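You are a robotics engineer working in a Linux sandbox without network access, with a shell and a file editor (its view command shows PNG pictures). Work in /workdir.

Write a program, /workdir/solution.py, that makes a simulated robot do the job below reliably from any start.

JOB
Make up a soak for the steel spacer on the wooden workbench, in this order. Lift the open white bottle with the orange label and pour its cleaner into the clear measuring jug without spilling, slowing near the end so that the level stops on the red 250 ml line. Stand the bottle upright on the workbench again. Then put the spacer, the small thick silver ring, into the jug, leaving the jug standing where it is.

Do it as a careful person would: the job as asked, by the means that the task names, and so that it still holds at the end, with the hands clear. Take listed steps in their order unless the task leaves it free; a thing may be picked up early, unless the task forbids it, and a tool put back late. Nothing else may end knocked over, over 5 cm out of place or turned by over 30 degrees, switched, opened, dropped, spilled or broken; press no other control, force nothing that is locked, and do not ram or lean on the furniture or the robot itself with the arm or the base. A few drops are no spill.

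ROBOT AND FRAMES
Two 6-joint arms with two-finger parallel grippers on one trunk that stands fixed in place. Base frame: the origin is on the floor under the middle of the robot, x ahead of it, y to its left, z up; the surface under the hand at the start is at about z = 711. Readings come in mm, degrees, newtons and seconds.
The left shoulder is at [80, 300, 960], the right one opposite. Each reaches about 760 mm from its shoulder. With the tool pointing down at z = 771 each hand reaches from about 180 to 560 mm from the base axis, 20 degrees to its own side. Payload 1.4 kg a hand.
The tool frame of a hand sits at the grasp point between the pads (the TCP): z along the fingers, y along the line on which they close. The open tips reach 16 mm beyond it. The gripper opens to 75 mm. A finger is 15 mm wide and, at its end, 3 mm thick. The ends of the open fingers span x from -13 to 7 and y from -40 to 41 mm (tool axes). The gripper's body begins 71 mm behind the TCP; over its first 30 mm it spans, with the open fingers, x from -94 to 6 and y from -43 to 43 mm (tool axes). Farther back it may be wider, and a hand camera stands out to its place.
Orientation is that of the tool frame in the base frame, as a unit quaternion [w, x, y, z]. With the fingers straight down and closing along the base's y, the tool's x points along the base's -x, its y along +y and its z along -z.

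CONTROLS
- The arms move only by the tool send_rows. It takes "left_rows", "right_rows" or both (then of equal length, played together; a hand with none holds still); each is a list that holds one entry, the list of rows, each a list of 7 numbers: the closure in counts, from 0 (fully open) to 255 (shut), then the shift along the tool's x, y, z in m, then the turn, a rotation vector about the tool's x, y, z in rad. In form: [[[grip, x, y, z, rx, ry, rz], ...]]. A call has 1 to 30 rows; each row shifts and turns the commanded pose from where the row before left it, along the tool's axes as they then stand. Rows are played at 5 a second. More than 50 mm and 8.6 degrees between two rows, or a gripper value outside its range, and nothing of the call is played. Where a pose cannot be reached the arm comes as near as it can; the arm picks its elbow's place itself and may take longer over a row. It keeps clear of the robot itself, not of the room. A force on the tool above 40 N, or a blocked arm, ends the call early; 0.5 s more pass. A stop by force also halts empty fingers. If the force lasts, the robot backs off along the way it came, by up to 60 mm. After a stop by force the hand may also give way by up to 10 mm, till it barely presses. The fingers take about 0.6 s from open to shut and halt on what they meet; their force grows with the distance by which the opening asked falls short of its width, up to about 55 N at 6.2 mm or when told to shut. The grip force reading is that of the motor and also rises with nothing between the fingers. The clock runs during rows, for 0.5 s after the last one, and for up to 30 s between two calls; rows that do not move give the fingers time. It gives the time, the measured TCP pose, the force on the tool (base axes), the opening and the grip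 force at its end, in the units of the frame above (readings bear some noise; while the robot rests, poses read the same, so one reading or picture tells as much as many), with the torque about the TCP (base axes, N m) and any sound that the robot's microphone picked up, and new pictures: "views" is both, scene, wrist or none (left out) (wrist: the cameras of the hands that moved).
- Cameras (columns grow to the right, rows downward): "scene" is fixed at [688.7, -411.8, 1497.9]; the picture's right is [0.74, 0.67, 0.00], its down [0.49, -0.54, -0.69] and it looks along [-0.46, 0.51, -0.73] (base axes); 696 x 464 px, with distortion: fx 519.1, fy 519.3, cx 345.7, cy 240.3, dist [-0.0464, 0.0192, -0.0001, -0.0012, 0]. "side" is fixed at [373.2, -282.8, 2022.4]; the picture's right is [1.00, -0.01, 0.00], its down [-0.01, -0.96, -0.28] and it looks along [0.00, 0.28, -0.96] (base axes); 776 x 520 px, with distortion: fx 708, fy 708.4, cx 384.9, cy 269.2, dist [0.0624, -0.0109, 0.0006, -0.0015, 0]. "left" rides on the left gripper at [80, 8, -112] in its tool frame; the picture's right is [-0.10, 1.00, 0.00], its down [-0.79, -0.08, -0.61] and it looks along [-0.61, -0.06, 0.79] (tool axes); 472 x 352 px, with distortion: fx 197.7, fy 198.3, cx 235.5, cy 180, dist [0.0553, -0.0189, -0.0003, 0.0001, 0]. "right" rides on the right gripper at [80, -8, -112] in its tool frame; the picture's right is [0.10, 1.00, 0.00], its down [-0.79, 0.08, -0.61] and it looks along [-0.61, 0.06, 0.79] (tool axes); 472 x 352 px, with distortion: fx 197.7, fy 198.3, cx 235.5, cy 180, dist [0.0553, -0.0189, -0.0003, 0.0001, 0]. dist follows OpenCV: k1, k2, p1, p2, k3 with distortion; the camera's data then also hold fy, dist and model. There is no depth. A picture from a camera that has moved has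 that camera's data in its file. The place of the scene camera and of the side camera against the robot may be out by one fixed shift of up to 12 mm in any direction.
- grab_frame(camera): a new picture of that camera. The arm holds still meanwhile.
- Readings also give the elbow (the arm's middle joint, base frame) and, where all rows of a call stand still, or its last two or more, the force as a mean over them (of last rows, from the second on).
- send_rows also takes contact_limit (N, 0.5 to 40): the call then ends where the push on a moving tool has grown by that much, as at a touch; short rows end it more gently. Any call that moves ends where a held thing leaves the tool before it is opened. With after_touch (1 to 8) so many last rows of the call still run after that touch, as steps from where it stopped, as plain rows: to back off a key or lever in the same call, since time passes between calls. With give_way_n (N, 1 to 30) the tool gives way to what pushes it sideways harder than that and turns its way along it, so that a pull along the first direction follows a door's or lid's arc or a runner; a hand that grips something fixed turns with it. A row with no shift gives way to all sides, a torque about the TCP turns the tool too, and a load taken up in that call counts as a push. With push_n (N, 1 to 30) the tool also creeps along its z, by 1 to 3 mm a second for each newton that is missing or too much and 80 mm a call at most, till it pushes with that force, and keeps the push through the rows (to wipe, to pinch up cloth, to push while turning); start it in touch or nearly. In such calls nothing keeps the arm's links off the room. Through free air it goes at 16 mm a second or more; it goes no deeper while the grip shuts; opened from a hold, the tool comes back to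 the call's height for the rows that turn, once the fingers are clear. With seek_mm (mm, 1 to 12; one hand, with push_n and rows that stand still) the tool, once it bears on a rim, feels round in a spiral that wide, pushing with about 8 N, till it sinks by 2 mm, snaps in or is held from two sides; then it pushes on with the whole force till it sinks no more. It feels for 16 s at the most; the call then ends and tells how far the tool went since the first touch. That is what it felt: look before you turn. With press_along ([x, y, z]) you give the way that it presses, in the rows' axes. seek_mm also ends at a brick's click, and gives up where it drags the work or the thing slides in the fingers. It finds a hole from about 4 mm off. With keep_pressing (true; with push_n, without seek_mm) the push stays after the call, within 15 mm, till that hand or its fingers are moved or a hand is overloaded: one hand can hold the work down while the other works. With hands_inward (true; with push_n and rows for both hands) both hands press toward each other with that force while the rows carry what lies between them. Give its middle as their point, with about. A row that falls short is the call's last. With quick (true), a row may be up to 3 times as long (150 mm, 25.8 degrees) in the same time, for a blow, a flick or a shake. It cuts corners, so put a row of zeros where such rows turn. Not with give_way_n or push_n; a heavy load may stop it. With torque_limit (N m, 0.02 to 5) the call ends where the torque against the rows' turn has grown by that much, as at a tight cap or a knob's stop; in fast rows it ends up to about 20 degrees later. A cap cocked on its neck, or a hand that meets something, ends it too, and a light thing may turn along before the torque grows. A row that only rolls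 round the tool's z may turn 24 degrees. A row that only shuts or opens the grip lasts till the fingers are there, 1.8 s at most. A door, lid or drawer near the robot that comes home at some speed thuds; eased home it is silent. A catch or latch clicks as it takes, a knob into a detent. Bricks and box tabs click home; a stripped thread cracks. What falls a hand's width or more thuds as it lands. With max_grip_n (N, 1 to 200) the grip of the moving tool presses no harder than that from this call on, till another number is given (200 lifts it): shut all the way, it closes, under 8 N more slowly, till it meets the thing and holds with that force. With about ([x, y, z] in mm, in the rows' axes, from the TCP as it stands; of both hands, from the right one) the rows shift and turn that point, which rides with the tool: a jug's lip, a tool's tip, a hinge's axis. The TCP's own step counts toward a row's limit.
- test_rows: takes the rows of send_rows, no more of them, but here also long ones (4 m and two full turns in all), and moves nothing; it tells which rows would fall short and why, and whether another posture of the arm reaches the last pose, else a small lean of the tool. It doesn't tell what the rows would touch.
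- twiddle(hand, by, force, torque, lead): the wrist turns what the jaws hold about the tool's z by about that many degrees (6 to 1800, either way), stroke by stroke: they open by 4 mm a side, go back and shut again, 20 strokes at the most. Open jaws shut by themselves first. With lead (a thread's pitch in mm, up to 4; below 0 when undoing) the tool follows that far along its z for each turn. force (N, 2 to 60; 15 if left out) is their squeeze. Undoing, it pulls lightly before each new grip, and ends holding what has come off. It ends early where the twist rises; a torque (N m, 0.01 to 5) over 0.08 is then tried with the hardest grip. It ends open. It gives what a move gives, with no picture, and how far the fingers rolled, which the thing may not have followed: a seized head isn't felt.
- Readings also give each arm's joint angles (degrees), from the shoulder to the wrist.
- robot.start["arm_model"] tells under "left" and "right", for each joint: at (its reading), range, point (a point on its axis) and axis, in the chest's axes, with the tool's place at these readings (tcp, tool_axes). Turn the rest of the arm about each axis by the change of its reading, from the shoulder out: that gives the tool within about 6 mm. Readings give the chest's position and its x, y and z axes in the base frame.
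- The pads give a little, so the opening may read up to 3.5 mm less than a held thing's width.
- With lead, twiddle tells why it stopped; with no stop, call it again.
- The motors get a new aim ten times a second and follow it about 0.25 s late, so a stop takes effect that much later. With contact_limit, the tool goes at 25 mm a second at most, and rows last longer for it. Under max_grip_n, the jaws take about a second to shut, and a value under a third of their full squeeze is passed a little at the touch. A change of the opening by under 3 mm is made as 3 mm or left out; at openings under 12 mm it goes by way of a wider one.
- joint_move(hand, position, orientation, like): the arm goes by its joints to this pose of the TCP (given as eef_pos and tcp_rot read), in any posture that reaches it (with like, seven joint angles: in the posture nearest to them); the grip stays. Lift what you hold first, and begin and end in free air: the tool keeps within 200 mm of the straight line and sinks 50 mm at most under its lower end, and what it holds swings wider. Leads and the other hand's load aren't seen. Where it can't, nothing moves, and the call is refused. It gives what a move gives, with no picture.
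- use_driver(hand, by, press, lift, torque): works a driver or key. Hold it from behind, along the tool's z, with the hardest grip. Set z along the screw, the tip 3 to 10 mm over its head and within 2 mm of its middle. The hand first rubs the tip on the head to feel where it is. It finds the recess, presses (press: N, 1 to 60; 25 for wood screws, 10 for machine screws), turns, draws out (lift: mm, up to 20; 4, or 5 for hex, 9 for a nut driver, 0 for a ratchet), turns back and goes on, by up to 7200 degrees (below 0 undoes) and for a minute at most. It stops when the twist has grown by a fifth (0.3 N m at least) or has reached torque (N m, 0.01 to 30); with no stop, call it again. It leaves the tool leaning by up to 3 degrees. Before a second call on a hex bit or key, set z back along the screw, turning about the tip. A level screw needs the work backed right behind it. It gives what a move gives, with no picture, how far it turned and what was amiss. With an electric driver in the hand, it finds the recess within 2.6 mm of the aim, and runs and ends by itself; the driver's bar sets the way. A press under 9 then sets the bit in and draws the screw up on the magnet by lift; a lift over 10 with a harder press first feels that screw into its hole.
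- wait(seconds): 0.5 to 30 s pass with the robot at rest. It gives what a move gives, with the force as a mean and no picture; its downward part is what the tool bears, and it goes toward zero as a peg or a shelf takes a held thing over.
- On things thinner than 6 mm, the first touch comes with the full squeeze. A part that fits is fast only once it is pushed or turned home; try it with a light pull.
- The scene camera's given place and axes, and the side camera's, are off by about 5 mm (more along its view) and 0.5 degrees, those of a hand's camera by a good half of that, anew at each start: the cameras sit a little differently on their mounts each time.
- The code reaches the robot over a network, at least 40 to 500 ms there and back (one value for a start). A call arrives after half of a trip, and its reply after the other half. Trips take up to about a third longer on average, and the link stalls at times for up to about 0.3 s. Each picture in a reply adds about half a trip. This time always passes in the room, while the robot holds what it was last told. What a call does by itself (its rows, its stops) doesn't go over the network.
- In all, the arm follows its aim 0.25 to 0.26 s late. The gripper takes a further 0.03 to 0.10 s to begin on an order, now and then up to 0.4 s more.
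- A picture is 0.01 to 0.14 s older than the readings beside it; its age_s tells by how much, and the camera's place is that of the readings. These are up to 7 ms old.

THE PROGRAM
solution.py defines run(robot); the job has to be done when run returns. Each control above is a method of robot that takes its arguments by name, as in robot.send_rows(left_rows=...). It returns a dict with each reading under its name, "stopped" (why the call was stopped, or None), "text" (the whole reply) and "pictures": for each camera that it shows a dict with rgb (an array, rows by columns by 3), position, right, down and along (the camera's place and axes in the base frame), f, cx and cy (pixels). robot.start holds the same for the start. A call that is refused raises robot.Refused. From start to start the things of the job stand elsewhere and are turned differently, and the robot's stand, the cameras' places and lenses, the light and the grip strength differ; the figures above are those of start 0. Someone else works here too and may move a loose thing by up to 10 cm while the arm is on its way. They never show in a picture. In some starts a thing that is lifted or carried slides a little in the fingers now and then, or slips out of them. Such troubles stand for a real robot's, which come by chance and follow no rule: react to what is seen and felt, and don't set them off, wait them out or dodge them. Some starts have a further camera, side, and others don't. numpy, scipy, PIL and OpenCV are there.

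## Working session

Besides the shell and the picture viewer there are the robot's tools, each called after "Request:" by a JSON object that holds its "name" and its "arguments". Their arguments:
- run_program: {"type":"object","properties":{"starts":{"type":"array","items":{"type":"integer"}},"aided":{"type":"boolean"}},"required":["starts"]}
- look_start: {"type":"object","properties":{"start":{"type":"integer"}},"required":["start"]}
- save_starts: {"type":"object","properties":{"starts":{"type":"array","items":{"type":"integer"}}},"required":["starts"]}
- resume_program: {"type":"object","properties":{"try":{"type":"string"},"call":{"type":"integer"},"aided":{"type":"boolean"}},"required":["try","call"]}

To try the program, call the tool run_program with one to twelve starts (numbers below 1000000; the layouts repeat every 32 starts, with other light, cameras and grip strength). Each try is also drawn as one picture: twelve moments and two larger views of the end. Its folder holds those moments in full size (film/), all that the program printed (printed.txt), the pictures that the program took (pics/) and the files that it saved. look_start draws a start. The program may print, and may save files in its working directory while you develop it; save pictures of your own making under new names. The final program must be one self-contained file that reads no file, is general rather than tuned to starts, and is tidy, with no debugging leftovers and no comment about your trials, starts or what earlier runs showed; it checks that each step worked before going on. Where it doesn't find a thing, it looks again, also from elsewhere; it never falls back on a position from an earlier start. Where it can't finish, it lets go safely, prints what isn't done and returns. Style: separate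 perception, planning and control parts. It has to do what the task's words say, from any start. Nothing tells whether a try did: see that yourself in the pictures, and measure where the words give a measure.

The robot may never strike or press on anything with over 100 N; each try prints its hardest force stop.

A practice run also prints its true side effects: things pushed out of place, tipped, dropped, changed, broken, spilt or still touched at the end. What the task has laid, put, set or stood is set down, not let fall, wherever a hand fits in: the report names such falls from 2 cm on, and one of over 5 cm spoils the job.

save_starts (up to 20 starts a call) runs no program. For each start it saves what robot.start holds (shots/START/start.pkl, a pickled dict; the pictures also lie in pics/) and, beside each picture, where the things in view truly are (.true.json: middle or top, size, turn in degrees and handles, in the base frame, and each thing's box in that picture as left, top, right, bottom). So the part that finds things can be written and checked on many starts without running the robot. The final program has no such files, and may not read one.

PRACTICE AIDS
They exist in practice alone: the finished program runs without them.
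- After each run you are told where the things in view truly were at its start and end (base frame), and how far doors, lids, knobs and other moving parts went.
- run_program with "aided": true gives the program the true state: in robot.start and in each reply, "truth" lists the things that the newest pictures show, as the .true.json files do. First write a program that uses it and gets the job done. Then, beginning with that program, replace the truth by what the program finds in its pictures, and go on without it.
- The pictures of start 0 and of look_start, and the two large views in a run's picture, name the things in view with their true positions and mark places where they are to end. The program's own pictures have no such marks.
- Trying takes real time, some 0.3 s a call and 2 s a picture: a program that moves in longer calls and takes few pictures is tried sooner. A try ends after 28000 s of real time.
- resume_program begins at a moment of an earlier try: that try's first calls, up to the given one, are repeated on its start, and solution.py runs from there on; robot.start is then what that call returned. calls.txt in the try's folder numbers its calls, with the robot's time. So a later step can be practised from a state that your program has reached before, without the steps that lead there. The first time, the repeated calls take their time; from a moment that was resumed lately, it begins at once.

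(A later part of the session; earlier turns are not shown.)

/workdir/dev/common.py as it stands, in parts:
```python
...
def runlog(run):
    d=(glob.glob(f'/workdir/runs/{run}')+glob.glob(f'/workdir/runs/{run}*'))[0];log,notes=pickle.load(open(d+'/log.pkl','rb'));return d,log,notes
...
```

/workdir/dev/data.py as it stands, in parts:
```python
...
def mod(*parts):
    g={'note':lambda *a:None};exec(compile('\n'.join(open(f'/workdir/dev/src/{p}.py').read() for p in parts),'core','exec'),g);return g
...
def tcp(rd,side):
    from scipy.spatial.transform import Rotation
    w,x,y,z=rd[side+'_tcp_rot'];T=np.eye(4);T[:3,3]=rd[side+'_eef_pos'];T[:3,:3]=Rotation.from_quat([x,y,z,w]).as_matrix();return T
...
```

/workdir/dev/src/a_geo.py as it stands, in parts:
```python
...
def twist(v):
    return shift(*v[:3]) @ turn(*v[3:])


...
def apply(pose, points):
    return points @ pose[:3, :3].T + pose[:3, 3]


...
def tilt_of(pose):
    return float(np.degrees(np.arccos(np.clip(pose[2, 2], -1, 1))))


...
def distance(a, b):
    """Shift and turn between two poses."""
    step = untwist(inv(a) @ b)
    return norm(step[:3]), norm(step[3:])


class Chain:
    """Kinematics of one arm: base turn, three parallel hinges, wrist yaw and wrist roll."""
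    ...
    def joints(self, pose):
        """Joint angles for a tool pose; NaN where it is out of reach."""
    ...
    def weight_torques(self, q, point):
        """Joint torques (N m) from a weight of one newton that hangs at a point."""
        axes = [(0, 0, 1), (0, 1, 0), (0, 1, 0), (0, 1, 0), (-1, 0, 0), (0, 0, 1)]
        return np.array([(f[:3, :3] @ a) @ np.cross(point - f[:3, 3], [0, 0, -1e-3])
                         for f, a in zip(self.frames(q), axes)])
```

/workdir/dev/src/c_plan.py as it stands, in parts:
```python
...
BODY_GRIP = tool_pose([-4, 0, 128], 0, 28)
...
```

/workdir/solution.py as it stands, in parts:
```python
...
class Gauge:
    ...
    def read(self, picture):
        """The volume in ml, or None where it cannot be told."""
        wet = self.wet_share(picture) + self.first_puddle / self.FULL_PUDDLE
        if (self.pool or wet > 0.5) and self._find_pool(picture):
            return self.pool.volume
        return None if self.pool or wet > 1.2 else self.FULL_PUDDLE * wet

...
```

View /workdir/runs/024_start105/film.png

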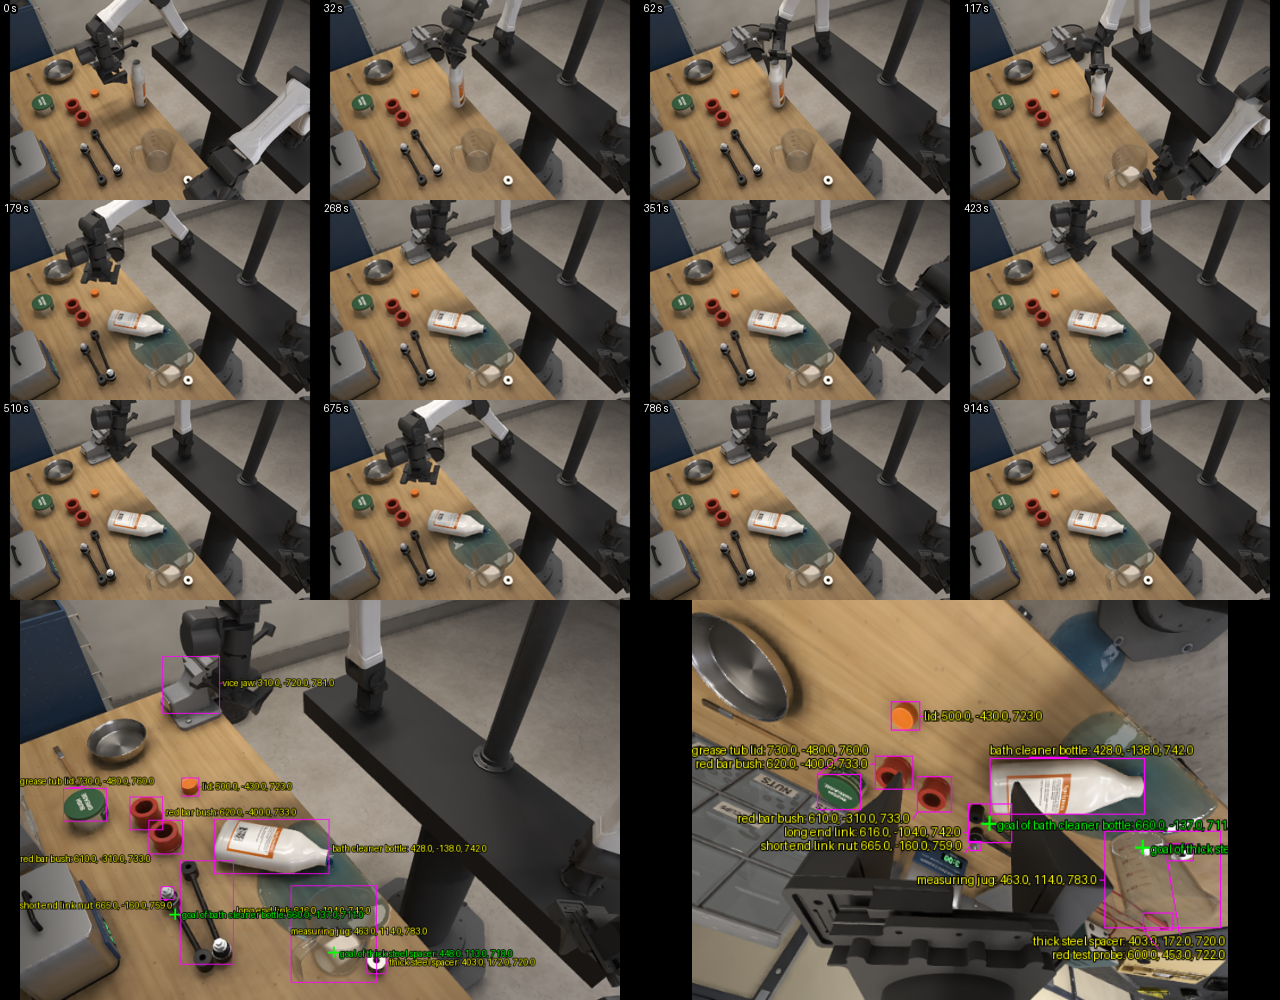

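```bash
cd /workdir/dev; cat data.py; cat > t55.py <<'E'
from data import *;G=mod('a_geo','b_see','c_plan');globals().update(G)
import glob
def gaps(run,side='right'):
    d,log,notes=runlog(run);C=tcp(log[0][2],side);out=[]
    for i,(n,kw,r) in enumerate(log):
        if n=='send_rows' and side+'_rows' in kw:
            for row in kw[side+'_rows'][0]: C=C@twist(np.r_[np.array(row[1:4])*1000,np.degrees(row[4:])])
            T=tcp(r,side);out.append((i,*distance(C,T),len(kw[side+'_rows'][0]),r['stopped']))
            if r['stopped']: C=T;break
    return out
for run in sorted(glob.glob('../runs/02[1-4]_*')):
    try: g=gaps(run)
    except Exception as e: print(run,e);continue
    b=max(g,key=lambda x:x[1]);print(run[8:],'max gap call %d %.0f mm %.1f° rows %d'%b[:4], 'maxdeg %.1f'%max(x[2] for x in g), b[4] or '')
for x in gaps('../runs/024_start105')[-8:]: print(x)
E
OMP_NUM_THREADS=1 python t55.py
```

```text
from common import *
import sys
def mod(*parts):
    g={'note':lambda *a:None};exec(compile('\n'.join(open(f'/workdir/dev/src/{p}.py').read() for p in parts),'core','exec'),g);return g
np.set_printoptions(precision=1,suppress=True,linewidth=220)
def poses(T):
    from kin import mk,rz
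    b=T['bath cleaner bottle'];j=T['measuring jug'];y=np.radians(j['yaw']);s=T['thick steel spacer']
    return dict(bottle=mk([*b['centre'][:2],711],rz(b['yaw'])),jug=mk([j['centre'][0]-15*np.cos(y),j['centre'][1]-15*np.sin(y),711],rz(j['yaw'])),spacer=mk([*s['centre'][:2],711],np.eye(3)))
COL=dict(white=(0,255,0),label=(0,255,255),hole=(255,0,255),grey=(0,0,255),face=(0,255,0),shade=(0,255,255),glass=(0,255,0),dark=(0,255,0),pool=(255,255,0),waterline=(0,255,0),surface=(255,0,0))
def draw(p,shape,seen,scale=3,size=(360,360),flip=False,im=None):
    if im is None: im=cv2.resize(p.rgb,None,fx=scale,fy=scale,interpolation=cv2.INTER_CUBIC)
    e=shape.edges(np.linalg.inv(seen)[:3,3]);u,n=p.outline(e,seen);u=(u+.5)*scale-.5
    for a,k in zip(u,e.kind): cv2.circle(im,(int(round(a[0]*8)),int(round(a[1]*8))),7,COL.get(k,(255,255,255)),-1,shift=3)
    if size: im=cv2.getRectSubPix(im,size,tuple(map(float,np.clip((u.min(0)+u.max(0))/2,0,[im.shape[1],im.shape[0]]))))
    return im[::-1,::-1].copy() if flip else im
def masked(G,data,cam,reading,fix=None):
    from kin import pose
    p=G['Picture'](data,cam in('side','scene'))
    if fix is not None: p.pose=p.pose@fix
    for h in('left','right'):
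        T=pose(reading,h);w=reading[h+'_grip_width']
        if h==cam:
            for b in G['Fingers'](w).blocks(): p.hide(G['apply'](T,b),3)
        else:
            for b in G['Chain'](h).blocks(T,w): p.hide(b)
    return p
def tcp(rd,side):
    from scipy.spatial.transform import Rotation
    w,x,y,z=rd[side+'_tcp_rot'];T=np.eye(4);T[:3,3]=rd[side+'_eef_pos'];T[:3,:3]=Rotation.from_quat([x,y,z,w]).as_matrix();return T
def mpic(G,d,log,n,pose=None,sh=None):
    raw=getpic(d,n);cam=raw['cam']
    if sh is not None: raw['rgb']=np.roll(raw['rgb'],sh,(0,1))
    p=G['Picture'](raw,cam in('side','scene'));rd=reading_at(log,n);p.cam=cam
    if pose is not None: p.pose=pose
    for side in('left','right'):
        T=tcp(rd,side);o=rd[side+'_grip_width']
        for b in [G['apply'](T,b) for b in G['Fingers'](o).blocks()] if side==cam else G['Chain'](side).blocks(T,o): p.hide(b)
    return p
021_start100 max gap call 57 69 mm 11.3° rows 1 maxdeg 11.3 
021_start101 max gap call 13 3 mm 0.2° rows 8 maxdeg 0.8 
021_start102 max gap call 55 61 mm 10.3° rows 1 maxdeg 10.3 
021_start103 max gap call 81 43 mm 7.6° rows 1 maxdeg 8.0 
021_start104 max gap call 16 8 mm 1.0° rows 1 maxdeg 1.5 
021_start105 max gap call 78 49 mm 8.7° rows 1 maxdeg 8.7 
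021_start30 max gap call 69 38 mm 8.0° rows 8 maxdeg 8.0 
021_start34 max gap call 74 61 mm 10.6° rows 2 maxdeg 10.6 
022_start101 max gap call 79 52 mm 8.8° rows 2 maxdeg 8.8 
022_start104 max gap call 87 43 mm 7.4° rows 1 maxdeg 7.5 
022_start106 max gap call 73 60 mm 9.6° rows 1 maxdeg 9.7 
022_start107 max gap call 73 46 mm 8.6° rows 1 maxdeg 8.6 
022_start108 max gap call 73 52 mm 9.3° rows 24 maxdeg 9.5 
022_start109 max gap call 79 63 mm 10.9° rows 1 maxdeg 10.9 
022_start110 max gap call 70 44 mm 8.1° rows 1 maxdeg 8.1 
022_start111 max gap call 70 53 mm 9.7° rows 2 maxdeg 9.7 
022_start112 max gap call 70 55 mm 9.7° rows 24 maxdeg 9.7 
022_start113 max gap call 50 46 mm 8.6° rows 1 maxdeg 8.6 
023_start114 max gap call 63 55 mm 9.0° rows 2 maxdeg 9.0 
023_start115 max gap call 61 63 mm 11.3° rows 2 maxdeg 11.3 
023_start116 max gap call 60 56 mm 10.8° rows 1 maxdeg 10.8 
023_start117 max gap call 63 55 mm 9.9° rows 1 maxdeg 9.9 
023_start118 max gap call 64 51 mm 9.3° rows 1 maxdeg 9.3 
023_start119 max gap call 90 46 mm 8.5° rows 24 maxdeg 8.6 
023_start120 max gap call 60 49 mm 8.9° rows 1 maxdeg 9.1 
023_start133 max gap call 63 64 mm 10.5° rows 1 maxdeg 10.5 
024_start105 max gap call 75 116 mm 21.5° rows 1 maxdeg 21.5 stopped in row 1 (right hand): the arm was blocked; the commanded pose is now the measured one
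024_start106 max gap call 70 61 mm 10.4° rows 26 maxdeg 10.4 
024_start111 max gap call 150 59 mm 10.0° rows 1 maxdeg 10.3 
024_start116 max gap call 134 47 mm 8.5° rows 1 maxdeg 8.5 
(50, np.float64(2.2278616504026663), np.float64(0.5088335936240453), 4, None)
(67, np.float64(32.086594863822256), np.float64(7.070720710125515), 8, None)
(68, np.float64(30.908472434849976), np.float64(6.995758645595329), 6, None)
(69, np.float64(29.233900624413508), np.float64(6.481591668403991), 1, None)
(70, np.float64(64.44617350024224), np.float64(11.244025635446478), 30, None)
(71, np.float64(61.80478505227501), np.float64(10.82060465871666), 1, None)
(74, np.float64(65.5329563341003), np.float64(11.525176534734518), 1, None)
(75, np.float64(116.1104892618131), np.float64(21.535430112375508), 1, 'stopped in row 1 (right hand): the arm was blocked; the commanded pose is now the measured one')
```

```bash
cd /workdir/dev; cat > t56.py <<'E'
from data import *;G=mod('a_geo','b_see','c_plan');globals().update(G)
import glob
ch=Chain('right')
def gaps(run,side='right'):
    d,log,notes=runlog(run);C=tcp(log[0][2],side);out=[]
    for i,(n,kw,r) in enumerate(log):
        if n=='send_rows' and side+'_rows' in kw:
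            for row in kw[side+'_rows'][0]: C=C@twist(np.r_[np.array(row[1:4])*1000,np.degrees(row[4:])])
            T0=tcp(log[i-1][2],side) if 'right_eef_pos' in log[i-1][2] else None
            T=tcp(r,side);out.append((i,*distance(C,T),ch.joints(C)-ch.joints(T),None if T0 is None else distance(C,T0),r['stopped'],kw,r['right_torque'],r['right_contact_force']))
            if r['stopped']: C=T;break
    return out,notes
for run in sorted(glob.glob('../runs/02[1-4]_*')):
    g,notes=gaps(run)
    b=max(g,key=lambda x:x[1])
    if b[1]>58: print(run[8:],'%d %.0f mm %.1f°'%b[:3],b[3],b[4] and np.array(b[4]),[round(n[2],1) for n in notes if n[1]=='weight'],b[7],b[8])
for x in gaps('../runs/024_start105')[0][-4:]: print(x[:6],x[6]['right_rows'][0][-1],x[7],x[8])
d,log,notes=runlog('../runs/024_start105');print(log[75][2]['text'])
E
OMP_NUM_THREADS=1 python t56.py; sed -n 70,80p ../runs/024_start105/calls.txt | cut -c1-200
```

```text
021_start100 57 69 mm 11.3° [-0.3 -3.4 -2.5 -4.8 -2.  -1.8] [72.2 11.9] [np.float64(6.4)] [0.18, 0.28, 0.1] [7.5, 5.3, -6.8]
021_start102 55 61 mm 10.3° [-0.  -3.4 -1.3 -5.1 -2.4 -1.8] None [np.float64(5.7)] [0.25, 0.13, 0.05] [3.6, 1.5, -6.3]
021_start34 74 61 mm 10.6° [ 0.2 -3.5 -1.  -5.7 -2.5 -1.9] None [np.float64(5.2)] [0.23, 0.21, 0.02] [4.8, 1.8, -7.2]
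022_start106 73 60 mm 9.6° [-0.2 -3.  -2.1 -4.2 -2.2 -2.3] None [np.float64(6.0)] [0.31, 0.02, -0.02] [1.2, 0.6, -9.6]
022_start109 79 63 mm 10.9° [-0.1 -3.3 -2.1 -5.2 -1.7 -2.1] None [np.float64(5.0)] [0.24, 0.14, -0.04] [-3.6, -2.9, -9.9]
023_start115 61 63 mm 11.3° [ 0.2 -3.1 -1.5 -6.5 -2.3 -1.6] None [np.float64(6.2)] [0.23, 0.08, 0.14] [1.0, -0.4, -7.2]
023_start133 63 64 mm 10.5° [-0.  -2.9 -1.9 -5.5 -2.7 -2.1] [68.8 11.4] [np.float64(4.9)] [0.21, 0.2, 0.07] [1.8, 1.0, -7.6]
024_start105 75 116 mm 21.5° [  0.4  -3.   -4.1 -13.7  -1.6  -3.1] [69.2 12.3] [np.float64(5.6)] [0.1, 0.02, 0.0] [0.1, 0.3, -3.8]
024_start106 70 61 mm 10.4° [ 0.1 -1.6 -2.6 -5.7 -1.2 -2.3] [99.6 39.7] [np.float64(6.1)] [0.22, 0.14, 0.04] [-4.3, -3.5, -6.0]
024_start111 150 59 mm 10.0° [-0.1 -2.7 -2.8 -4.1 -1.6 -1.9] None [np.float64(5.9), np.float64(5.5)] [0.21, 0.14, -0.06] [2.2, 2.7, -8.1]
(70, np.float64(64.44617350024224), np.float64(11.244025635446478), array([ 0.3, -1.8, -2.8, -6. , -1.1, -2.2]), (np.float64(292.3874612336181), np.float64(39.16420920262992)), None) [255, -0.01245906378342562, 0.0012829294614761012, 0.003086118188913396, -0.003485536700791069, 0.019239122843622287, -0.018476013598892296] [0.2, 0.04, 0.0] [-3.2, -2.4, -7.6]
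(71, np.float64(61.80478505227501), np.float64(10.82060465871666), array([ 0.3, -1.7, -2.7, -5.8, -1. , -2.1]), (np.float64(61.54803125008183), np.float64(10.713871499460689)), None) [255, 0.001611981250047279, 0.0024244944916505346, 0.00011293821255345194, -0.007430233922722909, 0.004696152526032375, 0.0029343215035944952] [0.16, 0.1, -0.01] [0.4, -1.0, -5.6]
(74, np.float64(65.5329563341003), np.float64(11.525176534734518), array([ 0.2, -1.7, -2.7, -6.6, -1. , -1.8]), None, None) [255, -0.005030873040787072, -0.005762442074388786, 0.001138949533588999, 0.01101841714784691, -0.0035603780688439686, -0.010479366099363589] [0.17, 0.03, 0.0] [-3.6, -3.5, -8.0]
(75, np.float64(116.1104892618131), np.float64(21.535430112375508), array([  0.4,  -3. ,  -4.1, -13.7,  -1.6,  -3.1]), (np.float64(69.23218912187679), np.float64(12.258037776147546)), 'stopped in row 1 (right hand): the arm was blocked; the commanded pose is now the measured one') [255, -0.0022008182564953243, -0.0029550049913323164, 0.00041564948551992134, 0.010770203753583797, -0.009400462596121262, 0.002294488243844174] [0.1, 0.02, 0.0] [0.1, 0.3, -3.8]
clock: 102.3
left_eef_pos: [408.1, 171.6, 816.7]
left_tcp_rot: [0.429, 0.531, 0.666, -0.301]
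left_contact_force: [0.1, 0.2, 0.6]
left_torque: [-0.01, -0.03, 0.02]
left_grip_width: 74.9
left_grasp_force: 0.0
left_joint angles: [1.0, 24.0, 0.0, 134.8, -9.3, 31.5, -58.8]
left_elbow: [187.0, 298.0, 1200.9]
right_eef_pos: [446.3, -74.1, 881.9]
right_tcp_rot: [0.407, -0.625, 0.666, 0.011]
right_contact_force: [0.1, 0.3, -3.8]
right_torque: [0.1, 0.02, 0.0]
right_grip_width: 59.4
right_grasp_force: 49.3
right_joint angles: [30.9, 13.9, 0.0, 125.9, -7.1, 79.8, -51.0]
right_elbow: [132.1, -257.0, 1215.9]
right joints allow a turn about the tool's z of: [170.0, -60.0]
chest position: [0.1, 0.2, 960.2]
chest axes: [[1.0, 0.0, -0.0001], [0.0, 1.0, 0.0], [0.0001, 0.0, 1.0]]
stops so far: 1
stopped in row 1 (right hand): the arm was blocked; the commanded pose is now the measured one
70 94.5 s send_rows
71 95.4 s send_rows
72 95.7 s grab_frame
73 96.1 s grab_frame
74 100.9 s send_rows
75 102.3 s send_rows
76 104.5 s send_rows
77 106.3 s send_rows
78 112.0 s send_rows
79 114.2 s send_rows
80 116.7 s send_rows
```

```bash
cd /workdir/dev; cat > x_block.py <<'E'
import numpy as np
from scipy.spatial.transform import Rotation
def T(r):
    w,x,y,z=r['right_tcp_rot'];M=np.eye(4);M[:3,3]=r['right_eef_pos'];M[:3,:3]=Rotation.from_quat([x,y,z,w]).as_matrix();return M
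def gap(C,M):
    D=np.linalg.inv(M)@C;return round(np.linalg.norm(D[:3,3]),1),round(np.degrees(Rotation.from_matrix(D[:3,:3]).magnitude()),2)
def run(robot):
    C=np.array(CMD);r=robot.start;print(gap(C,T(r)))
    for row,n in ROWS:
        for _ in range(n):
            D=np.eye(4);D[:3,3]=np.array(row[:3])*1000;D[:3,:3]=Rotation.from_rotvec(row[3:]).as_matrix();C=C@D
        before=gap(C,T(r));r=robot.send_rows(right_rows=[[[255,*row]]*n]);print(n,before,gap(C,T(r)),r['right_eef_pos'],r['right_joint angles'],r['stopped'])
        if r['stopped']: break
E
cat > t57.py <<'E'
from data import *;G=mod('a_geo');globals().update(G)
d,log,notes=runlog('../runs/024_start105');C=tcp(log[0][2],'right')
for n,kw,r in log[:75]:
    if n=='send_rows' and 'right_rows' in kw:
        for row in kw['right_rows'][0]: C=C@twist(np.r_[np.array(row[1:4])*1000,np.degrees(row[4:])])
row=np.array(log[75][1]['right_rows'][0][0][1:])
open('../solution.py','w').write(open('x_block.py').read()+f"CMD={C.tolist()}\nROWS={eval(sys.argv[1])}\n")
E
python t57.py "[((row/4).tolist(),1)]*24"; tail -c 400 ../solution.py
```

```text
0791, 0.00010391237137998033, 0.002692550938395949, -0.0023501156490303154, 0.0005736220609610435], 1), ([-0.0005502045641238311, -0.0007387512478330791, 0.00010391237137998033, 0.002692550938395949, -0.0023501156490303154, 0.0005736220609610435], 1), ([-0.0005502045641238311, -0.0007387512478330791, 0.00010391237137998033, 0.002692550938395949, -0.0023501156490303154, 0.0005736220609610435], 1)]
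```

Request:
{"name": "resume_program", "arguments": {"try": "024_start105", "call": 74, "aided": true}}

```text
start 105: the program ran to its end; ended at 102 s after 1 calls; force stops 0; side effects: cleaner is still touched; picture: runs/025_start105/film.png
truly, at the start (base frame, mm): bath cleaner bottle middle [337.0, -278.0, 835.0], turned -116.0 degrees; measuring jug middle [460.0, 33.0, 783.0], turned -21.0 degrees; wooden workbench top [660.0, -137.0, 711.0], turned -90.0 degrees; thick steel spacer middle [403.0, 172.0, 720.0], turned 21.0 degrees; lid middle [500.0, -430.0, 723.0], turned -90.0 degrees; red bar bush middle [610.0, -310.0, 733.0], turned -90.0 degrees; red bar bush middle [620.0, -400.0, 733.0], turned -90.0 degrees; red test probe middle [600.0, 453.0, 722.0], turned 90.0 degrees; two-core probe lead middle [668.0, 293.0, 714.0]; short end link nut middle [665.0, -160.0, 759.0], turned 90.0 degrees; long end link middle [600.0, -106.0, 742.0], turned -90.0 degrees; short end link middle [665.0, -84.0, 742.0], turned 90.0 degrees; long end link nut middle [600.0, -5.0, 759.0], turned -90.0 degrees; test supply power key middle [755.0, 374.0, 738.0], slid to -0.0 (shut 0.0, open 2.0); grease tub lid middle [730.0, -480.0, 760.0], turned -90.0 degrees; grease tub middle [730.0, -480.0, 736.0], turned -90.0 degrees
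truly, at the end (base frame, mm): bath cleaner bottle middle [452.0, -77.0, 861.0], turned -115.0 degrees; measuring jug middle [460.0, 33.0, 783.0], turned -21.0 degrees; wooden workbench top [660.0, -137.0, 711.0], turned -90.0 degrees; thick steel spacer middle [403.0, 172.0, 720.0], turned 21.0 degrees; long end link nut middle [600.0, -5.0, 759.0], turned -90.0 degrees; long end link middle [600.0, -106.0, 742.0], turned -90.0 degrees; short end link nut middle [665.0, -160.0, 759.0], turned 90.0 degrees; short end link middle [665.0, -84.0, 742.0], turned 90.0 degrees; two-core probe lead middle [668.0, 293.0, 714.0]; red bar bush middle [610.0, -310.0, 733.0], turned -90.0 degrees; red test probe middle [600.0, 453.0, 722.0], turned 90.0 degrees; lid middle [500.0, -430.0, 723.0], turned -90.0 degrees; parts scale tare button middle [764.0, 65.0, 730.0], slid to -0.0 (shut 0.0, open 2.0); red bar bush middle [620.0, -400.0, 733.0], turned -90.0 degrees; parts bath run key middle [789.0, -228.0, 741.0], slid to -0.0 (shut 0.0, open 2.0); test supply power key middle [755.0, 374.0, 738.0], slid to -0.0 (shut 0.0, open 2.0)
truly, parts that move: test supply power key slides from 0 (shut) to 2 (open) mm: -0 at the start, -0 to -0 on the way, -0 at the end; vice jaw slides from 0 (shut) to 80 (open) mm: 0 at the start, 0 to 0 on the way, 0 at the end; vice screw bar turns from 0 (shut) to 200 (open) degrees: 0 at the start, 0 to 0 on the way, 0 at the end; parts scale tare button slides from 0 (shut) to 2 (open) mm: -0 at the start, -0 to -0 on the way, -0 at the end; parts bath run key slides from 0 (shut) to 2 (open) mm: -0 at the start, -0 to -0 on the way, -0 at the end
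(np.float64(65.5), np.float64(11.53))
1 (np.float64(66.5), np.float64(11.71)) (np.float64(113.4), np.float64(20.95)) [446.2, -74.0, 881.9] [30.9, 13.9, 0.0, 125.9, -7.0, 79.8, -51.0] stopped in row 1 (right hand): the arm was blocked; the commanded pose is now the measured one
```

```bash
cd /workdir/dev; python t57.py "[((-row/4).tolist(),1),([0]*6,1),([0]*6,4)]+[([-0.002,-0.002,0,0,0,0],1),([0]*6,2)]*10"
```

```text
(no output)
```

Request:
{"name": "resume_program", "arguments": {"try": "024_start105", "call": 74, "aided": true}}

```text
start 105: the program ran to its end; ended at 125 s after 23 calls; force stops 0; side effects: cleaner is still touched; picture: runs/026_start105/film.png
truly, at the start (base frame, mm): bath cleaner bottle middle [337.0, -278.0, 835.0], turned -116.0 degrees; measuring jug middle [460.0, 33.0, 783.0], turned -21.0 degrees; wooden workbench top [660.0, -137.0, 711.0], turned -90.0 degrees; thick steel spacer middle [403.0, 172.0, 720.0], turned 21.0 degrees; lid middle [500.0, -430.0, 723.0], turned -90.0 degrees; red bar bush middle [610.0, -310.0, 733.0], turned -90.0 degrees; red bar bush middle [620.0, -400.0, 733.0], turned -90.0 degrees; red test probe middle [600.0, 453.0, 722.0], turned 90.0 degrees; two-core probe lead middle [668.0, 293.0, 714.0]; short end link nut middle [665.0, -160.0, 759.0], turned 90.0 degrees; long end link middle [600.0, -106.0, 742.0], turned -90.0 degrees; short end link middle [665.0, -84.0, 742.0], turned 90.0 degrees; long end link nut middle [600.0, -5.0, 759.0], turned -90.0 degrees; test supply power key middle [755.0, 374.0, 738.0], slid to -0.0 (shut 0.0, open 2.0); grease tub lid middle [730.0, -480.0, 760.0], turned -90.0 degrees; grease tub middle [730.0, -480.0, 736.0],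 turned -90.0 degrees
truly, at the end (base frame, mm): bath cleaner bottle middle [487.0, -54.0, 918.0], turned -116.0 degrees; measuring jug middle [460.0, 33.0, 783.0], turned -21.0 degrees; wooden workbench top [660.0, -137.0, 711.0], turned -90.0 degrees; thick steel spacer middle [403.0, 172.0, 720.0], turned 21.0 degrees; long end link nut middle [600.0, -5.0, 759.0], turned -90.0 degrees; long end link middle [600.0, -106.0, 742.0], turned -90.0 degrees; short end link nut middle [665.0, -160.0, 759.0], turned 90.0 degrees; short end link middle [665.0, -84.0, 742.0], turned 90.0 degrees; two-core probe lead middle [668.0, 293.0, 714.0]; red bar bush middle [610.0, -310.0, 733.0], turned -90.0 degrees; red test probe middle [600.0, 453.0, 722.0], turned 90.0 degrees; parts scale tare button middle [764.0, 65.0, 730.0], slid to -0.0 (shut 0.0, open 2.0); parts bath run key middle [789.0, -228.0, 741.0], slid to -0.0 (shut 0.0, open 2.0); red bar bush middle [620.0, -400.0, 733.0], turned -90.0 degrees; test supply power key middle [755.0, 374.0, 738.0], slid to -0.0 (shut 0.0, open 2.0); parts bath lid middle [870.0, -180.0, 871.0], turned -90.0 degrees
truly, parts that move: test supply power key slides from 0 (shut) to 2 (open) mm: -0 at the start, -0 to -0 on the way, -0 at the end; parts scale tare button slides from 0 (shut) to 2 (open) mm: -0 at the start, -0 to -0 on the way, -0 at the end; parts bath run key slides from 0 (shut) to 2 (open) mm: -0 at the start, -0 to -0 on the way, -0 at the end
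.25)) (np.float64(63.5), np.float64(11.23)) [473.9, -59.1, 925.7] [31.0, 12.6, 0.0, 123.4, -12.2, 80.4, -52.5] None
1 (np.float64(66.3), np.float64(11.23)) (np.float64(65.4), np.float64(11.46)) [473.8, -58.4, 926.5] [31.1, 12.6, 0.0, 122.9, -11.5, 80.5, -52.5] None
2 (np.float64(65.4), np.float64(11.46)) (np.float64(65.2), np.float64(11.46)) [473.8, -58.3, 926.7] [31.1, 12.6, 0.0, 122.9, -11.5, 80.5, -52.5] None
1 (np.float64(68.0), np.float64(11.46)) (np.float64(66.6), np.float64(11.46)) [474.4, -57.3, 927.8] [31.2, 12.6, 0.0, 122.5, -11.0, 80.5, -52.5] None
2 (np.float64(66.6), np.float64(11.46)) (np.float64(66.5), np.float64(11.46)) [474.4, -57.2, 927.9] [31.2, 12.6, 0.0, 122.5, -11.0, 80.5, -52.5] None
1 (np.float64(69.2), np.float64(11.46)) (np.float64(66.6), np.float64(11.46)) [475.1, -56.4, 930.3] [31.3, 12.6, 0.0, 121.9, -10.4, 80.6, -52.5] None
2 (np.float64(66.6), np.float64(11.46)) (np.float64(66.7), np.float64(11.5)) [475.2, -56.4, 930.2] [31.3, 12.6, 0.0, 121.9, -10.4, 80.6, -52.5] None
1 (np.float64(69.5), np.float64(11.5)) (np.float64(66.6), np.float64(11.4)) [476.0, -55.1, 932.8] [31.4, 12.6, 0.0, 121.2, -9.7, 80.7, -52.5] None
2 (np.float64(66.6), np.float64(11.4)) (np.float64(66.2), np.float64(11.43)) [476.1, -54.3, 933.0] [31.5, 12.6, 0.0, 121.2, -9.7, 80.8, -52.5] None
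1 (np.float64(69.0), np.float64(11.43)) (np.float64(66.4), np.float64(11.48)) [477.2, -53.3, 935.2] [31.5, 12.6, 0.0, 120.5, -9.0, 80.8, -52.5] None
2 (np.float64(66.4), np.float64(11.48)) (np.float64(66.1), np.float64(11.43)) [477.3, -53.3, 935.4] [31.5, 12.6, 0.0, 120.5, -9.0, 80.8, -52.5] None
1 (np.float64(68.9), np.float64(11.43)) (np.float64(66.3), np.float64(11.43)) [478.2, -53.0, 937.8] [31.5, 12.6, 0.0, 120.0, -8.5, 80.8, -52.5] None
2 (np.float64(66.3), np.float64(11.43)) (np.float64(66.3), np.float64(11.43)) [478.3, -52.9, 937.8] [31.5, 12.6, 0.0, 120.0, -8.5, 80.8, -52.5] None
1 (np.float64(69.1), np.float64(11.43)) (np.float64(66.3), np.float64(11.52)) [479.3, -52.2, 940.3] [31.5, 12.6, 0.0, 119.2, -7.7, 80.8, -52.5] None
2 (np.float64(66.3), np.float64(11.52)) (np.float64(66.2), np.float64(11.4)) [479.4, -52.2, 940.4] [31.5, 12.6, 0.0, 119.2, -7.7, 80.8, -52.5] None
1 (np.float64(69.0), np.float64(11.4)) (np.float64(67.7), np.float64(11.54)) [479.9, -51.8, 941.5] [31.5, 12.6, 0.0, 118.9, -7.2, 80.8, -52.5] None
2 (np.float64(67.7), np.float64(11.54)) (np.float64(67.6), np.float64(11.54)) [479.9, -51.7, 941.6] [31.5, 12.6, 0.0, 118.8, -7.2, 80.8, -52.5] None
```

```bash
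cd /workdir/dev; head -5 ../runs/026_start105/printed.txt | sed 's/np.float64//g'; python t57.py "[((-row/2).tolist(),1),([0]*6,2)]+[((row/8).tolist(),1),([0]*6,1)]*16"
```

```text
((65.5), (11.53))
1 ((64.6), (11.34)) ((64.4), (11.34)) [470.8, -61.1, 920.3] [31.0, 12.6, 0.0, 124.7, -13.4, 80.4, -52.5] None
1 ((64.4), (11.34)) ((64.3), (11.34)) [470.9, -61.1, 920.4] [31.0, 12.6, 0.0, 124.7, -13.4, 80.4, -52.5] None
4 ((64.3), (11.34)) ((64.2), (11.34)) [470.9, -60.9, 920.5] [31.0, 12.6, 0.0, 124.6, -13.4, 80.4, -52.5] None
1 ((66.9), (11.34)) ((65.5), (11.38)) [471.7, -60.6, 921.7] [31.0, 12.6, 0.0, 124.2, -12.8, 80.4, -52.5] None
```

Request:
{"name": "resume_program", "arguments": {"try": "024_start105", "call": 74, "aided": true}}

```text
start 105: the program ran to its end; ended at 114 s after 13 calls; force stops 0; side effects: cleaner is still touched; picture: runs/027_start105/film.png
truly, at the start (base frame, mm): bath cleaner bottle middle [337.0, -278.0, 835.0], turned -116.0 degrees; measuring jug middle [460.0, 33.0, 783.0], turned -21.0 degrees; wooden workbench top [660.0, -137.0, 711.0], turned -90.0 degrees; thick steel spacer middle [403.0, 172.0, 720.0], turned 21.0 degrees; lid middle [500.0, -430.0, 723.0], turned -90.0 degrees; red bar bush middle [610.0, -310.0, 733.0], turned -90.0 degrees; red bar bush middle [620.0, -400.0, 733.0], turned -90.0 degrees; red test probe middle [600.0, 453.0, 722.0], turned 90.0 degrees; two-core probe lead middle [668.0, 293.0, 714.0]; short end link nut middle [665.0, -160.0, 759.0], turned 90.0 degrees; long end link middle [600.0, -106.0, 742.0], turned -90.0 degrees; short end link middle [665.0, -84.0, 742.0], turned 90.0 degrees; long end link nut middle [600.0, -5.0, 759.0], turned -90.0 degrees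; test supply power key middle [755.0, 374.0, 738.0], slid to -0.0 (shut 0.0, open 2.0); grease tub lid middle [730.0, -480.0, 760.0], turned -90.0 degrees; grease tub middle [730.0, -480.0, 736.0], turned -90.0 degrees
truly, at the end (base frame, mm): bath cleaner bottle middle [452.0, -76.0, 862.0], turned -115.0 degrees; measuring jug middle [460.0, 33.0, 783.0], turned -21.0 degrees; wooden workbench top [660.0, -137.0, 711.0], turned -90.0 degrees; thick steel spacer middle [403.0, 172.0, 720.0], turned 21.0 degrees; long end link nut middle [600.0, -5.0, 759.0], turned -90.0 degrees; long end link middle [600.0, -106.0, 742.0], turned -90.0 degrees; short end link nut middle [665.0, -160.0, 759.0], turned 90.0 degrees; short end link middle [665.0, -84.0, 742.0], turned 90.0 degrees; two-core probe lead middle [668.0, 293.0, 714.0]; red bar bush middle [610.0, -310.0, 733.0], turned -90.0 degrees; red test probe middle [600.0, 453.0, 722.0], turned 90.0 degrees; lid middle [500.0, -430.0, 723.0], turned -90.0 degrees; parts scale tare button middle [764.0, 65.0, 730.0], slid to -0.0 (shut 0.0, open 2.0); red bar bush middle [620.0, -400.0, 733.0], turned -90.0 degrees; parts bath run key middle [789.0, -228.0, 741.0], slid to -0.0 (shut 0.0, open 2.0); test supply power key middle [755.0, 374.0, 738.0], slid to -0.0 (shut 0.0, open 2.0)
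truly, parts that move: test supply power key slides from 0 (shut) to 2 (open) mm: -0 at the start, -0 to -0 on the way, -0 at the end; parts scale tare button slides from 0 (shut) to 2 (open) mm: -0 at the start, -0 to -0 on the way, -0 at the end; parts bath run key slides from 0 (shut) to 2 (open) mm: -0 at the start, -0 to -0 on the way, -0 at the end
(np.float64(65.5), np.float64(11.53))
1 (np.float64(63.7), np.float64(11.16)) (np.float64(63.5), np.float64(11.16)) [470.9, -61.3, 920.3] [30.9, 12.6, 0.0, 124.7, -13.4, 80.3, -52.5] None
2 (np.float64(63.5), np.float64(11.16)) (np.float64(63.5), np.float64(11.16)) [470.9, -61.3, 920.3] [30.9, 12.6, 0.0, 124.7, -13.4, 80.3, -52.5] None
1 (np.float64(64.0), np.float64(11.25)) (np.float64(63.8), np.float64(11.25)) [470.8, -61.0, 920.5] [31.0, 12.6, 0.0, 124.7, -13.3, 80.4, -52.5] None
1 (np.float64(63.8), np.float64(11.25)) (np.float64(63.7), np.float64(11.25)) [470.8, -60.9, 920.5] [31.0, 12.6, 0.0, 124.6, -13.3, 80.4, -52.5] None
1 (np.float64(64.2), np.float64(11.34)) (np.float64(64.2), np.float64(11.34)) [470.9, -61.0, 920.5] [31.0, 12.6, 0.0, 124.6, -13.3, 80.4, -52.5] None
1 (np.float64(64.2), np.float64(11.34)) (np.float64(64.1), np.float64(11.34)) [470.9, -60.9, 920.6] [31.0, 12.6, 0.0, 124.6, -13.3, 80.4, -52.5] None
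1 (np.float64(64.5), np.float64(11.43)) (np.float64(64.6), np.float64(11.43)) [471.1, -61.0, 920.5] [31.0, 12.6, 0.0, 124.6, -13.3, 80.4, -52.5] None
1 (np.float64(64.6), np.float64(11.43)) (np.float64(64.5), np.float64(11.43)) [471.1, -60.9, 920.6] [31.0, 12.6, 0.0, 124.6, -13.3, 80.4, -52.5] None
1 (np.float64(64.9), np.float64(11.53)) (np.float64(64.8), np.float64(11.56)) [471.1, -61.0, 920.8] [31.0, 12.6, 0.0, 124.5, -13.1, 80.4, -52.5] None
1 (np.float64(64.8), np.float64(11.56)) (np.float64(64.7), np.float64(11.56)) [471.2, -60.9, 920.8] [31.0, 12.6, 0.0, 124.5, -13.1, 80.4, -52.5] None
1 (np.float64(65.2), np.float64(11.66)) (np.float64(64.3), np.float64(11.77)) [471.7, -61.2, 921.6] [30.9, 12.6, 0.0, 124.2, -12.8, 80.3, -52.5] None
1 (np.float64(64.3), np.float64(11.77)) (np.float64(64.2), np.float64(11.66)) [471.8, -61.2, 921.7] [30.9, 12.6, 0.0, 124.2, -12.8, 80.3, -52.5] None
1 (np.float64(64.6), np.float64(11.75)) (np.float64(111.4), np.float64(20.92)) [447.2, -73.3, 883.5] [30.9, 13.9, 0.0, 125.5, -6.7, 79.8, -51.1] stopped in row 1 (right hand): the arm was blocked; the commanded pose is now the measured one
```

```bash
cd /workdir/dev; cat ../runs/027_start105/printed.txt | sed 's/np.float64//g'
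```

```text
((65.5), (11.53))
1 ((63.7), (11.16)) ((63.5), (11.16)) [470.9, -61.3, 920.3] [30.9, 12.6, 0.0, 124.7, -13.4, 80.3, -52.5] None
2 ((63.5), (11.16)) ((63.5), (11.16)) [470.9, -61.3, 920.3] [30.9, 12.6, 0.0, 124.7, -13.4, 80.3, -52.5] None
1 ((64.0), (11.25)) ((63.8), (11.25)) [470.8, -61.0, 920.5] [31.0, 12.6, 0.0, 124.7, -13.3, 80.4, -52.5] None
1 ((63.8), (11.25)) ((63.7), (11.25)) [470.8, -60.9, 920.5] [31.0, 12.6, 0.0, 124.6, -13.3, 80.4, -52.5] None
1 ((64.2), (11.34)) ((64.2), (11.34)) [470.9, -61.0, 920.5] [31.0, 12.6, 0.0, 124.6, -13.3, 80.4, -52.5] None
1 ((64.2), (11.34)) ((64.1), (11.34)) [470.9, -60.9, 920.6] [31.0, 12.6, 0.0, 124.6, -13.3, 80.4, -52.5] None
1 ((64.5), (11.43)) ((64.6), (11.43)) [471.1, -61.0, 920.5] [31.0, 12.6, 0.0, 124.6, -13.3, 80.4, -52.5] None
1 ((64.6), (11.43)) ((64.5), (11.43)) [471.1, -60.9, 920.6] [31.0, 12.6, 0.0, 124.6, -13.3, 80.4, -52.5] None
1 ((64.9), (11.53)) ((64.8), (11.56)) [471.1, -61.0, 920.8] [31.0, 12.6, 0.0, 124.5, -13.1, 80.4, -52.5] None
1 ((64.8), (11.56)) ((64.7), (11.56)) [471.2, -60.9, 920.8] [31.0, 12.6, 0.0, 124.5, -13.1, 80.4, -52.5] None
1 ((65.2), (11.66)) ((64.3), (11.77)) [471.7, -61.2, 921.6] [30.9, 12.6, 0.0, 124.2, -12.8, 80.3, -52.5] None
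1 ((64.3), (11.77)) ((64.2), (11.66)) [471.8, -61.2, 921.7] [30.9, 12.6, 0.0, 124.2, -12.8, 80.3, -52.5] None
1 ((64.6), (11.75)) ((111.4), (20.92)) [447.2, -73.3, 883.5] [30.9, 13.9, 0.0, 125.5, -6.7, 79.8, -51.1] stopped in row 1 (right hand): the arm was blocked; the commanded pose is now the measured one
```

```bash
cd /workdir/dev; cat > t58.py <<'E'
from data import *;G=mod('a_geo','b_see','c_plan');globals().update(G)
import glob
ch=Chain('right');K=np.radians([80, 80, 80, 10, 10, 10])
def gaps(run,side='right'):
    d,log,notes=runlog(run);C=tcp(log[0][2],side);out=[];T=C
    for i,(n,kw,r) in enumerate(log):
        if n=='send_rows' and side+'_rows' in kw:
            for row in kw[side+'_rows'][0]: C=C@twist(np.r_[np.array(row[1:4])*1000,np.degrees(row[4:])])
            T=tcp(r,side);q=ch.joints(T);p=apply(T@inv(BODY_GRIP),np.array([0,0,75.]))
            out.append((i,ch.joints(C)-q,q,ch.weight_torques(q,p)/K,tilt_of(T@inv(BODY_GRIP)),r['right_grip_width']))
            if r['stopped']: break
    return out,notes
for run in sorted(glob.glob('../runs/019_*')+glob.glob('../runs/02[1-4]_*')):
    g,notes=gaps(run);g=[x for x in g if 54<x[5]<66 and np.isfinite(x[1]).all()]
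    if not g: continue
    b=max(g,key=lambda x:abs(x[1][3]));mx=np.max([abs(x[1]) for x in g],0)
    print(run[8:].ljust(13),'max',mx,'call %d tilt %.0f'%(b[0],b[4]),'sag/N %.2f'%b[3][3],'W~%.1f'%(-b[1][3]/b[3][3]),[round(float(n[2]),1) for n in notes if n[1]=='weight'],'q',b[2])
E
OMP_NUM_THREADS=1 python t58.py
```

```text
019_start19   max [0.4 3.  2.2 5.1 5.1 2.5] call 84 tilt 50 sag/N 0.78 W~6.6 [5.2] q [ 31.1  22.3 102.   11.7  -9.2 -51.4]
019_start21   max [0.5 2.7 2.6 5.  6.5 3. ] call 85 tilt 51 sag/N 0.73 W~6.8 [5.4] q [ 36.8  26.4  92.9  18.1 -11.2 -49.5]
019_start27   max [0.4 3.1 2.3 6.  6.2 2.9] call 75 tilt 39 sag/N 0.75 W~8.0 [6.3] q [ 32.   20.6 101.8  14.9  -2.4 -40.8]
019_start28   max [0.4 3.4 2.7 5.2 5.8 2.6] call 55 tilt 41 sag/N 0.70 W~7.4 [5.8] q [ 35.4  25.8  94.1  19.   -4.9 -41.3]
019_start29   max [0.3 2.7 2.6 5.7 6.1 2.8] call 75 tilt 46 sag/N 0.81 W~7.0 [5.8] q [ 28.7   8.9 114.4  12.8  -3.5 -50.4]
019_start30   max [0.2 2.5 1.4 3.5 2.9 0.3] call 72 tilt 2 sag/N 0.57 W~6.1 [6.1] q [  6.   15.2 137.7  -9.4  52.8 -49.1]
019_start31   max [0.4 2.4 2.7 4.7 5.4 2.4] call 84 tilt 54 sag/N 0.70 W~6.7 [5.0] q [ 33.4  35.5  78.   26.4 -10.5 -53.8]
019_start33   max [0.6 3.1 2.3 6.5 6.1 3. ] call 81 tilt 40 sag/N 0.82 W~7.9 [6.9] q [ 37.3  21.1 100.   15.6   3.3 -48.7]
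019_start34   max [0.4 3.6 2.6 6.5 6.  2.7] call 229 tilt 4 sag/N 0.89 W~7.3 [5.6, 6.8] q [  4.8  -8.7 129.9   4.2  41.9 -28.6]
019_start35   max [0.7 3.2 2.4 5.4 5.8 2.7] call 80 tilt 43 sag/N 0.78 W~6.9 [5.2] q [ 21.9  16.  105.6  14.9  -4.1 -46.4]
021_start100  max [0.4 3.4 3.2 5.2 5.8 2.6] call 45 tilt 3 sag/N 0.74 W~7.1 [6.4] q [  0.4  10.  148.9 -26.8  44.5 -29.4]
021_start102  max [0.5 3.4 2.4 5.3 5.4 2.7] call 51 tilt 39 sag/N 0.83 W~6.4 [5.7] q [ 28.9  28.1  91.4  15.8   0.3 -44.8]
021_start103  max [0.7 2.3 2.3 4.2 5.7 2.5] call 81 tilt 45 sag/N 0.76 W~5.5 [5.3] q [ 37.9  18.9 103.2  14.4  -6.7 -45.3]
021_start104  max [0.3 0.2 0.3 0.1 0.2 0.5] call 49 tilt 2 sag/N 0.77 W~0.1 [] q [  5.6  24.3 128.7 -20.5  44.4 -35. ]
021_start105  max [0.7 2.1 2.5 4.7 6.3 3.4] call 80 tilt 48 sag/N 0.85 W~5.5 [5.8] q [ 35.8  13.5 105.5  12.3 -11.9 -46.8]
021_start30   max [0.  1.9 1.5 4.  3.3 0.2] call 69 tilt 2 sag/N 0.58 W~7.0 [5.9] q [  5.7  15.1 137.5 -10.1  52.7 -47.8]
021_start34   max [0.3 3.5 2.4 5.7 5.7 2.7] call 75 tilt 43 sag/N 0.79 W~7.3 [5.2] q [ 29.6  27.1  91.8  17.9  -2.4 -47.7]
022_start101  max [0.3 3.4 2.5 5.  4.8 2.3] call 80 tilt 41 sag/N 0.85 W~6.0 [4.9] q [ 27.8  26.3  89.7  18.8  -0.3 -47.4]
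022_start104  max [0.5 2.5 2.2 4.1 5.2 2.3] call 83 tilt 43 sag/N 0.81 W~5.1 [5.6] q [ 34.   36.   76.7  22.8  -3.9 -46.2]
022_start106  max [0.4 3.  2.3 5.2 5.9 2.9] call 85 tilt 61 sag/N 0.61 W~8.4 [6.0] q [ 38.   37.2  80.2  23.7 -19.1 -55. ]
022_start107  max [0.5 2.  2.5 5.4 5.2 2.4] call 80 tilt 45 sag/N 0.86 W~6.3 [4.5] q [ 25.6   1.8 124.1   9.   -1.7 -51.5]
022_start108  max [0.4 2.8 2.8 5.4 6.3 2.6] call 74 tilt 41 sag/N 0.79 W~6.8 [5.6] q [ 32.4  13.1 109.9  14.9   2.4 -48.8]
022_start109  max [0.4 3.3 2.3 6.  6.  3. ] call 87 tilt 56 sag/N 0.85 W~7.1 [5.0] q [ 41.7  13.1 111.6   9.4 -10.5 -58.3]
022_start110  max [0.5 1.8 2.7 5.  5.2 2.8] call 84 tilt 56 sag/N 0.76 W~6.6 [4.8] q [ 21.7   1.8 128.1   7.4 -11.9 -56.4]
022_start111  max [0.4 2.9 2.4 5.6 6.5 2.9] call 84 tilt 55 sag/N 0.70 W~8.0 [5.4] q [ 29.   15.2 107.9  19.3  -6.1 -59.8]
022_start112  max [0.4 2.1 2.7 6.6 6.1 2.8] call 77 tilt 40 sag/N 0.87 W~7.6 [6.0] q [ 23.8   9.3 113.9  12.    4.1 -50.5]
022_start113  max [0.5 2.  2.  5.2 5.8 2.6] call 54 tilt 44 sag/N 0.80 W~6.5 [6.4] q [ 29.6  13.3 109.6  13.5  -2.9 -48.3]
023_start114  max [0.6 2.7 2.7 5.1 7.  3.6] call 61 tilt 50 sag/N 0.85 W~6.1 [3.7] q [ 31.2  26.7  95.6  11.7  -7.2 -53.2]
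023_start115  max [0.4 3.1 2.7 6.5 6.  3. ] call 61 tilt 42 sag/N 0.88 W~7.3 [6.2] q [ 29.   18.7 104.    9.9  -2.2 -47.4]
023_start116  max [0.4 2.3 2.5 7.3 7.  3.2] call 62 tilt 42 sag/N 0.86 W~8.5 [5.8, 5.8] q [ 25.8   9.5 106.6  18.1  -1.1 -48.3]
023_start117  max [0.5 2.8 2.2 6.1 6.3 3. ] call 63 tilt 44 sag/N 0.81 W~7.5 [5.4] q [ 36.2  23.3  97.2  14.1  -5.6 -45.8]
023_start118  max [0.4 2.8 2.6 5.6 6.3 2.6] call 76 tilt 60 sag/N 0.67 W~8.4 [6.0] q [ 46.3  31.   88.6  21.7 -13.6 -58.4]
023_start119  max [0.5 2.2 2.  5.9 5.2 2.6] call 105 tilt 60 sag/N 0.78 W~7.6 [6.5] q [ 37.   16.4 111.8  13.   -6.2 -67.6]
023_start120  max [0.4 2.2 2.5 6.  5.6 2.8] call 68 tilt 50 sag/N 0.75 W~7.9 [6.0] q [ 26.   21.2 102.2  16.1  -4.4 -55.2]
023_start133  max [0.4 3.1 2.8 6.  5.  2.6] call 68 tilt 43 sag/N 0.86 W~7.0 [4.9] q [ 29.6  26.3  97.5   7.3  -9.  -43.4]
024_start105  max [ 0.6  3.   4.1 13.7  3.5  3.1] call 75 tilt 36 sag/N 0.95 W~14.4 [5.6] q [ 30.9  14.  125.8  -7.   10.3 -51. ]
024_start106  max [0.3 3.2 2.9 5.8 5.7 2.9] call 71 tilt 36 sag/N 0.97 W~6.0 [6.1] q [ 31.6  30.   92.1   8.1   6.  -45.8]
024_start111  max [0.5 2.9 2.8 5.8 6.4 2.8] call 78 tilt 43 sag/N 0.79 W~7.4 [5.9, 5.5] q [ 25.5  13.8 108.3  17.    2.9 -53. ]
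024_start116  max [0.6 2.6 2.  5.  5.1 2.6] call 142 tilt 89 sag/N 0.52 W~9.6 [6.0] q [ 38.4  22.2 112.9   2.5 -41.4 -72.9]
```

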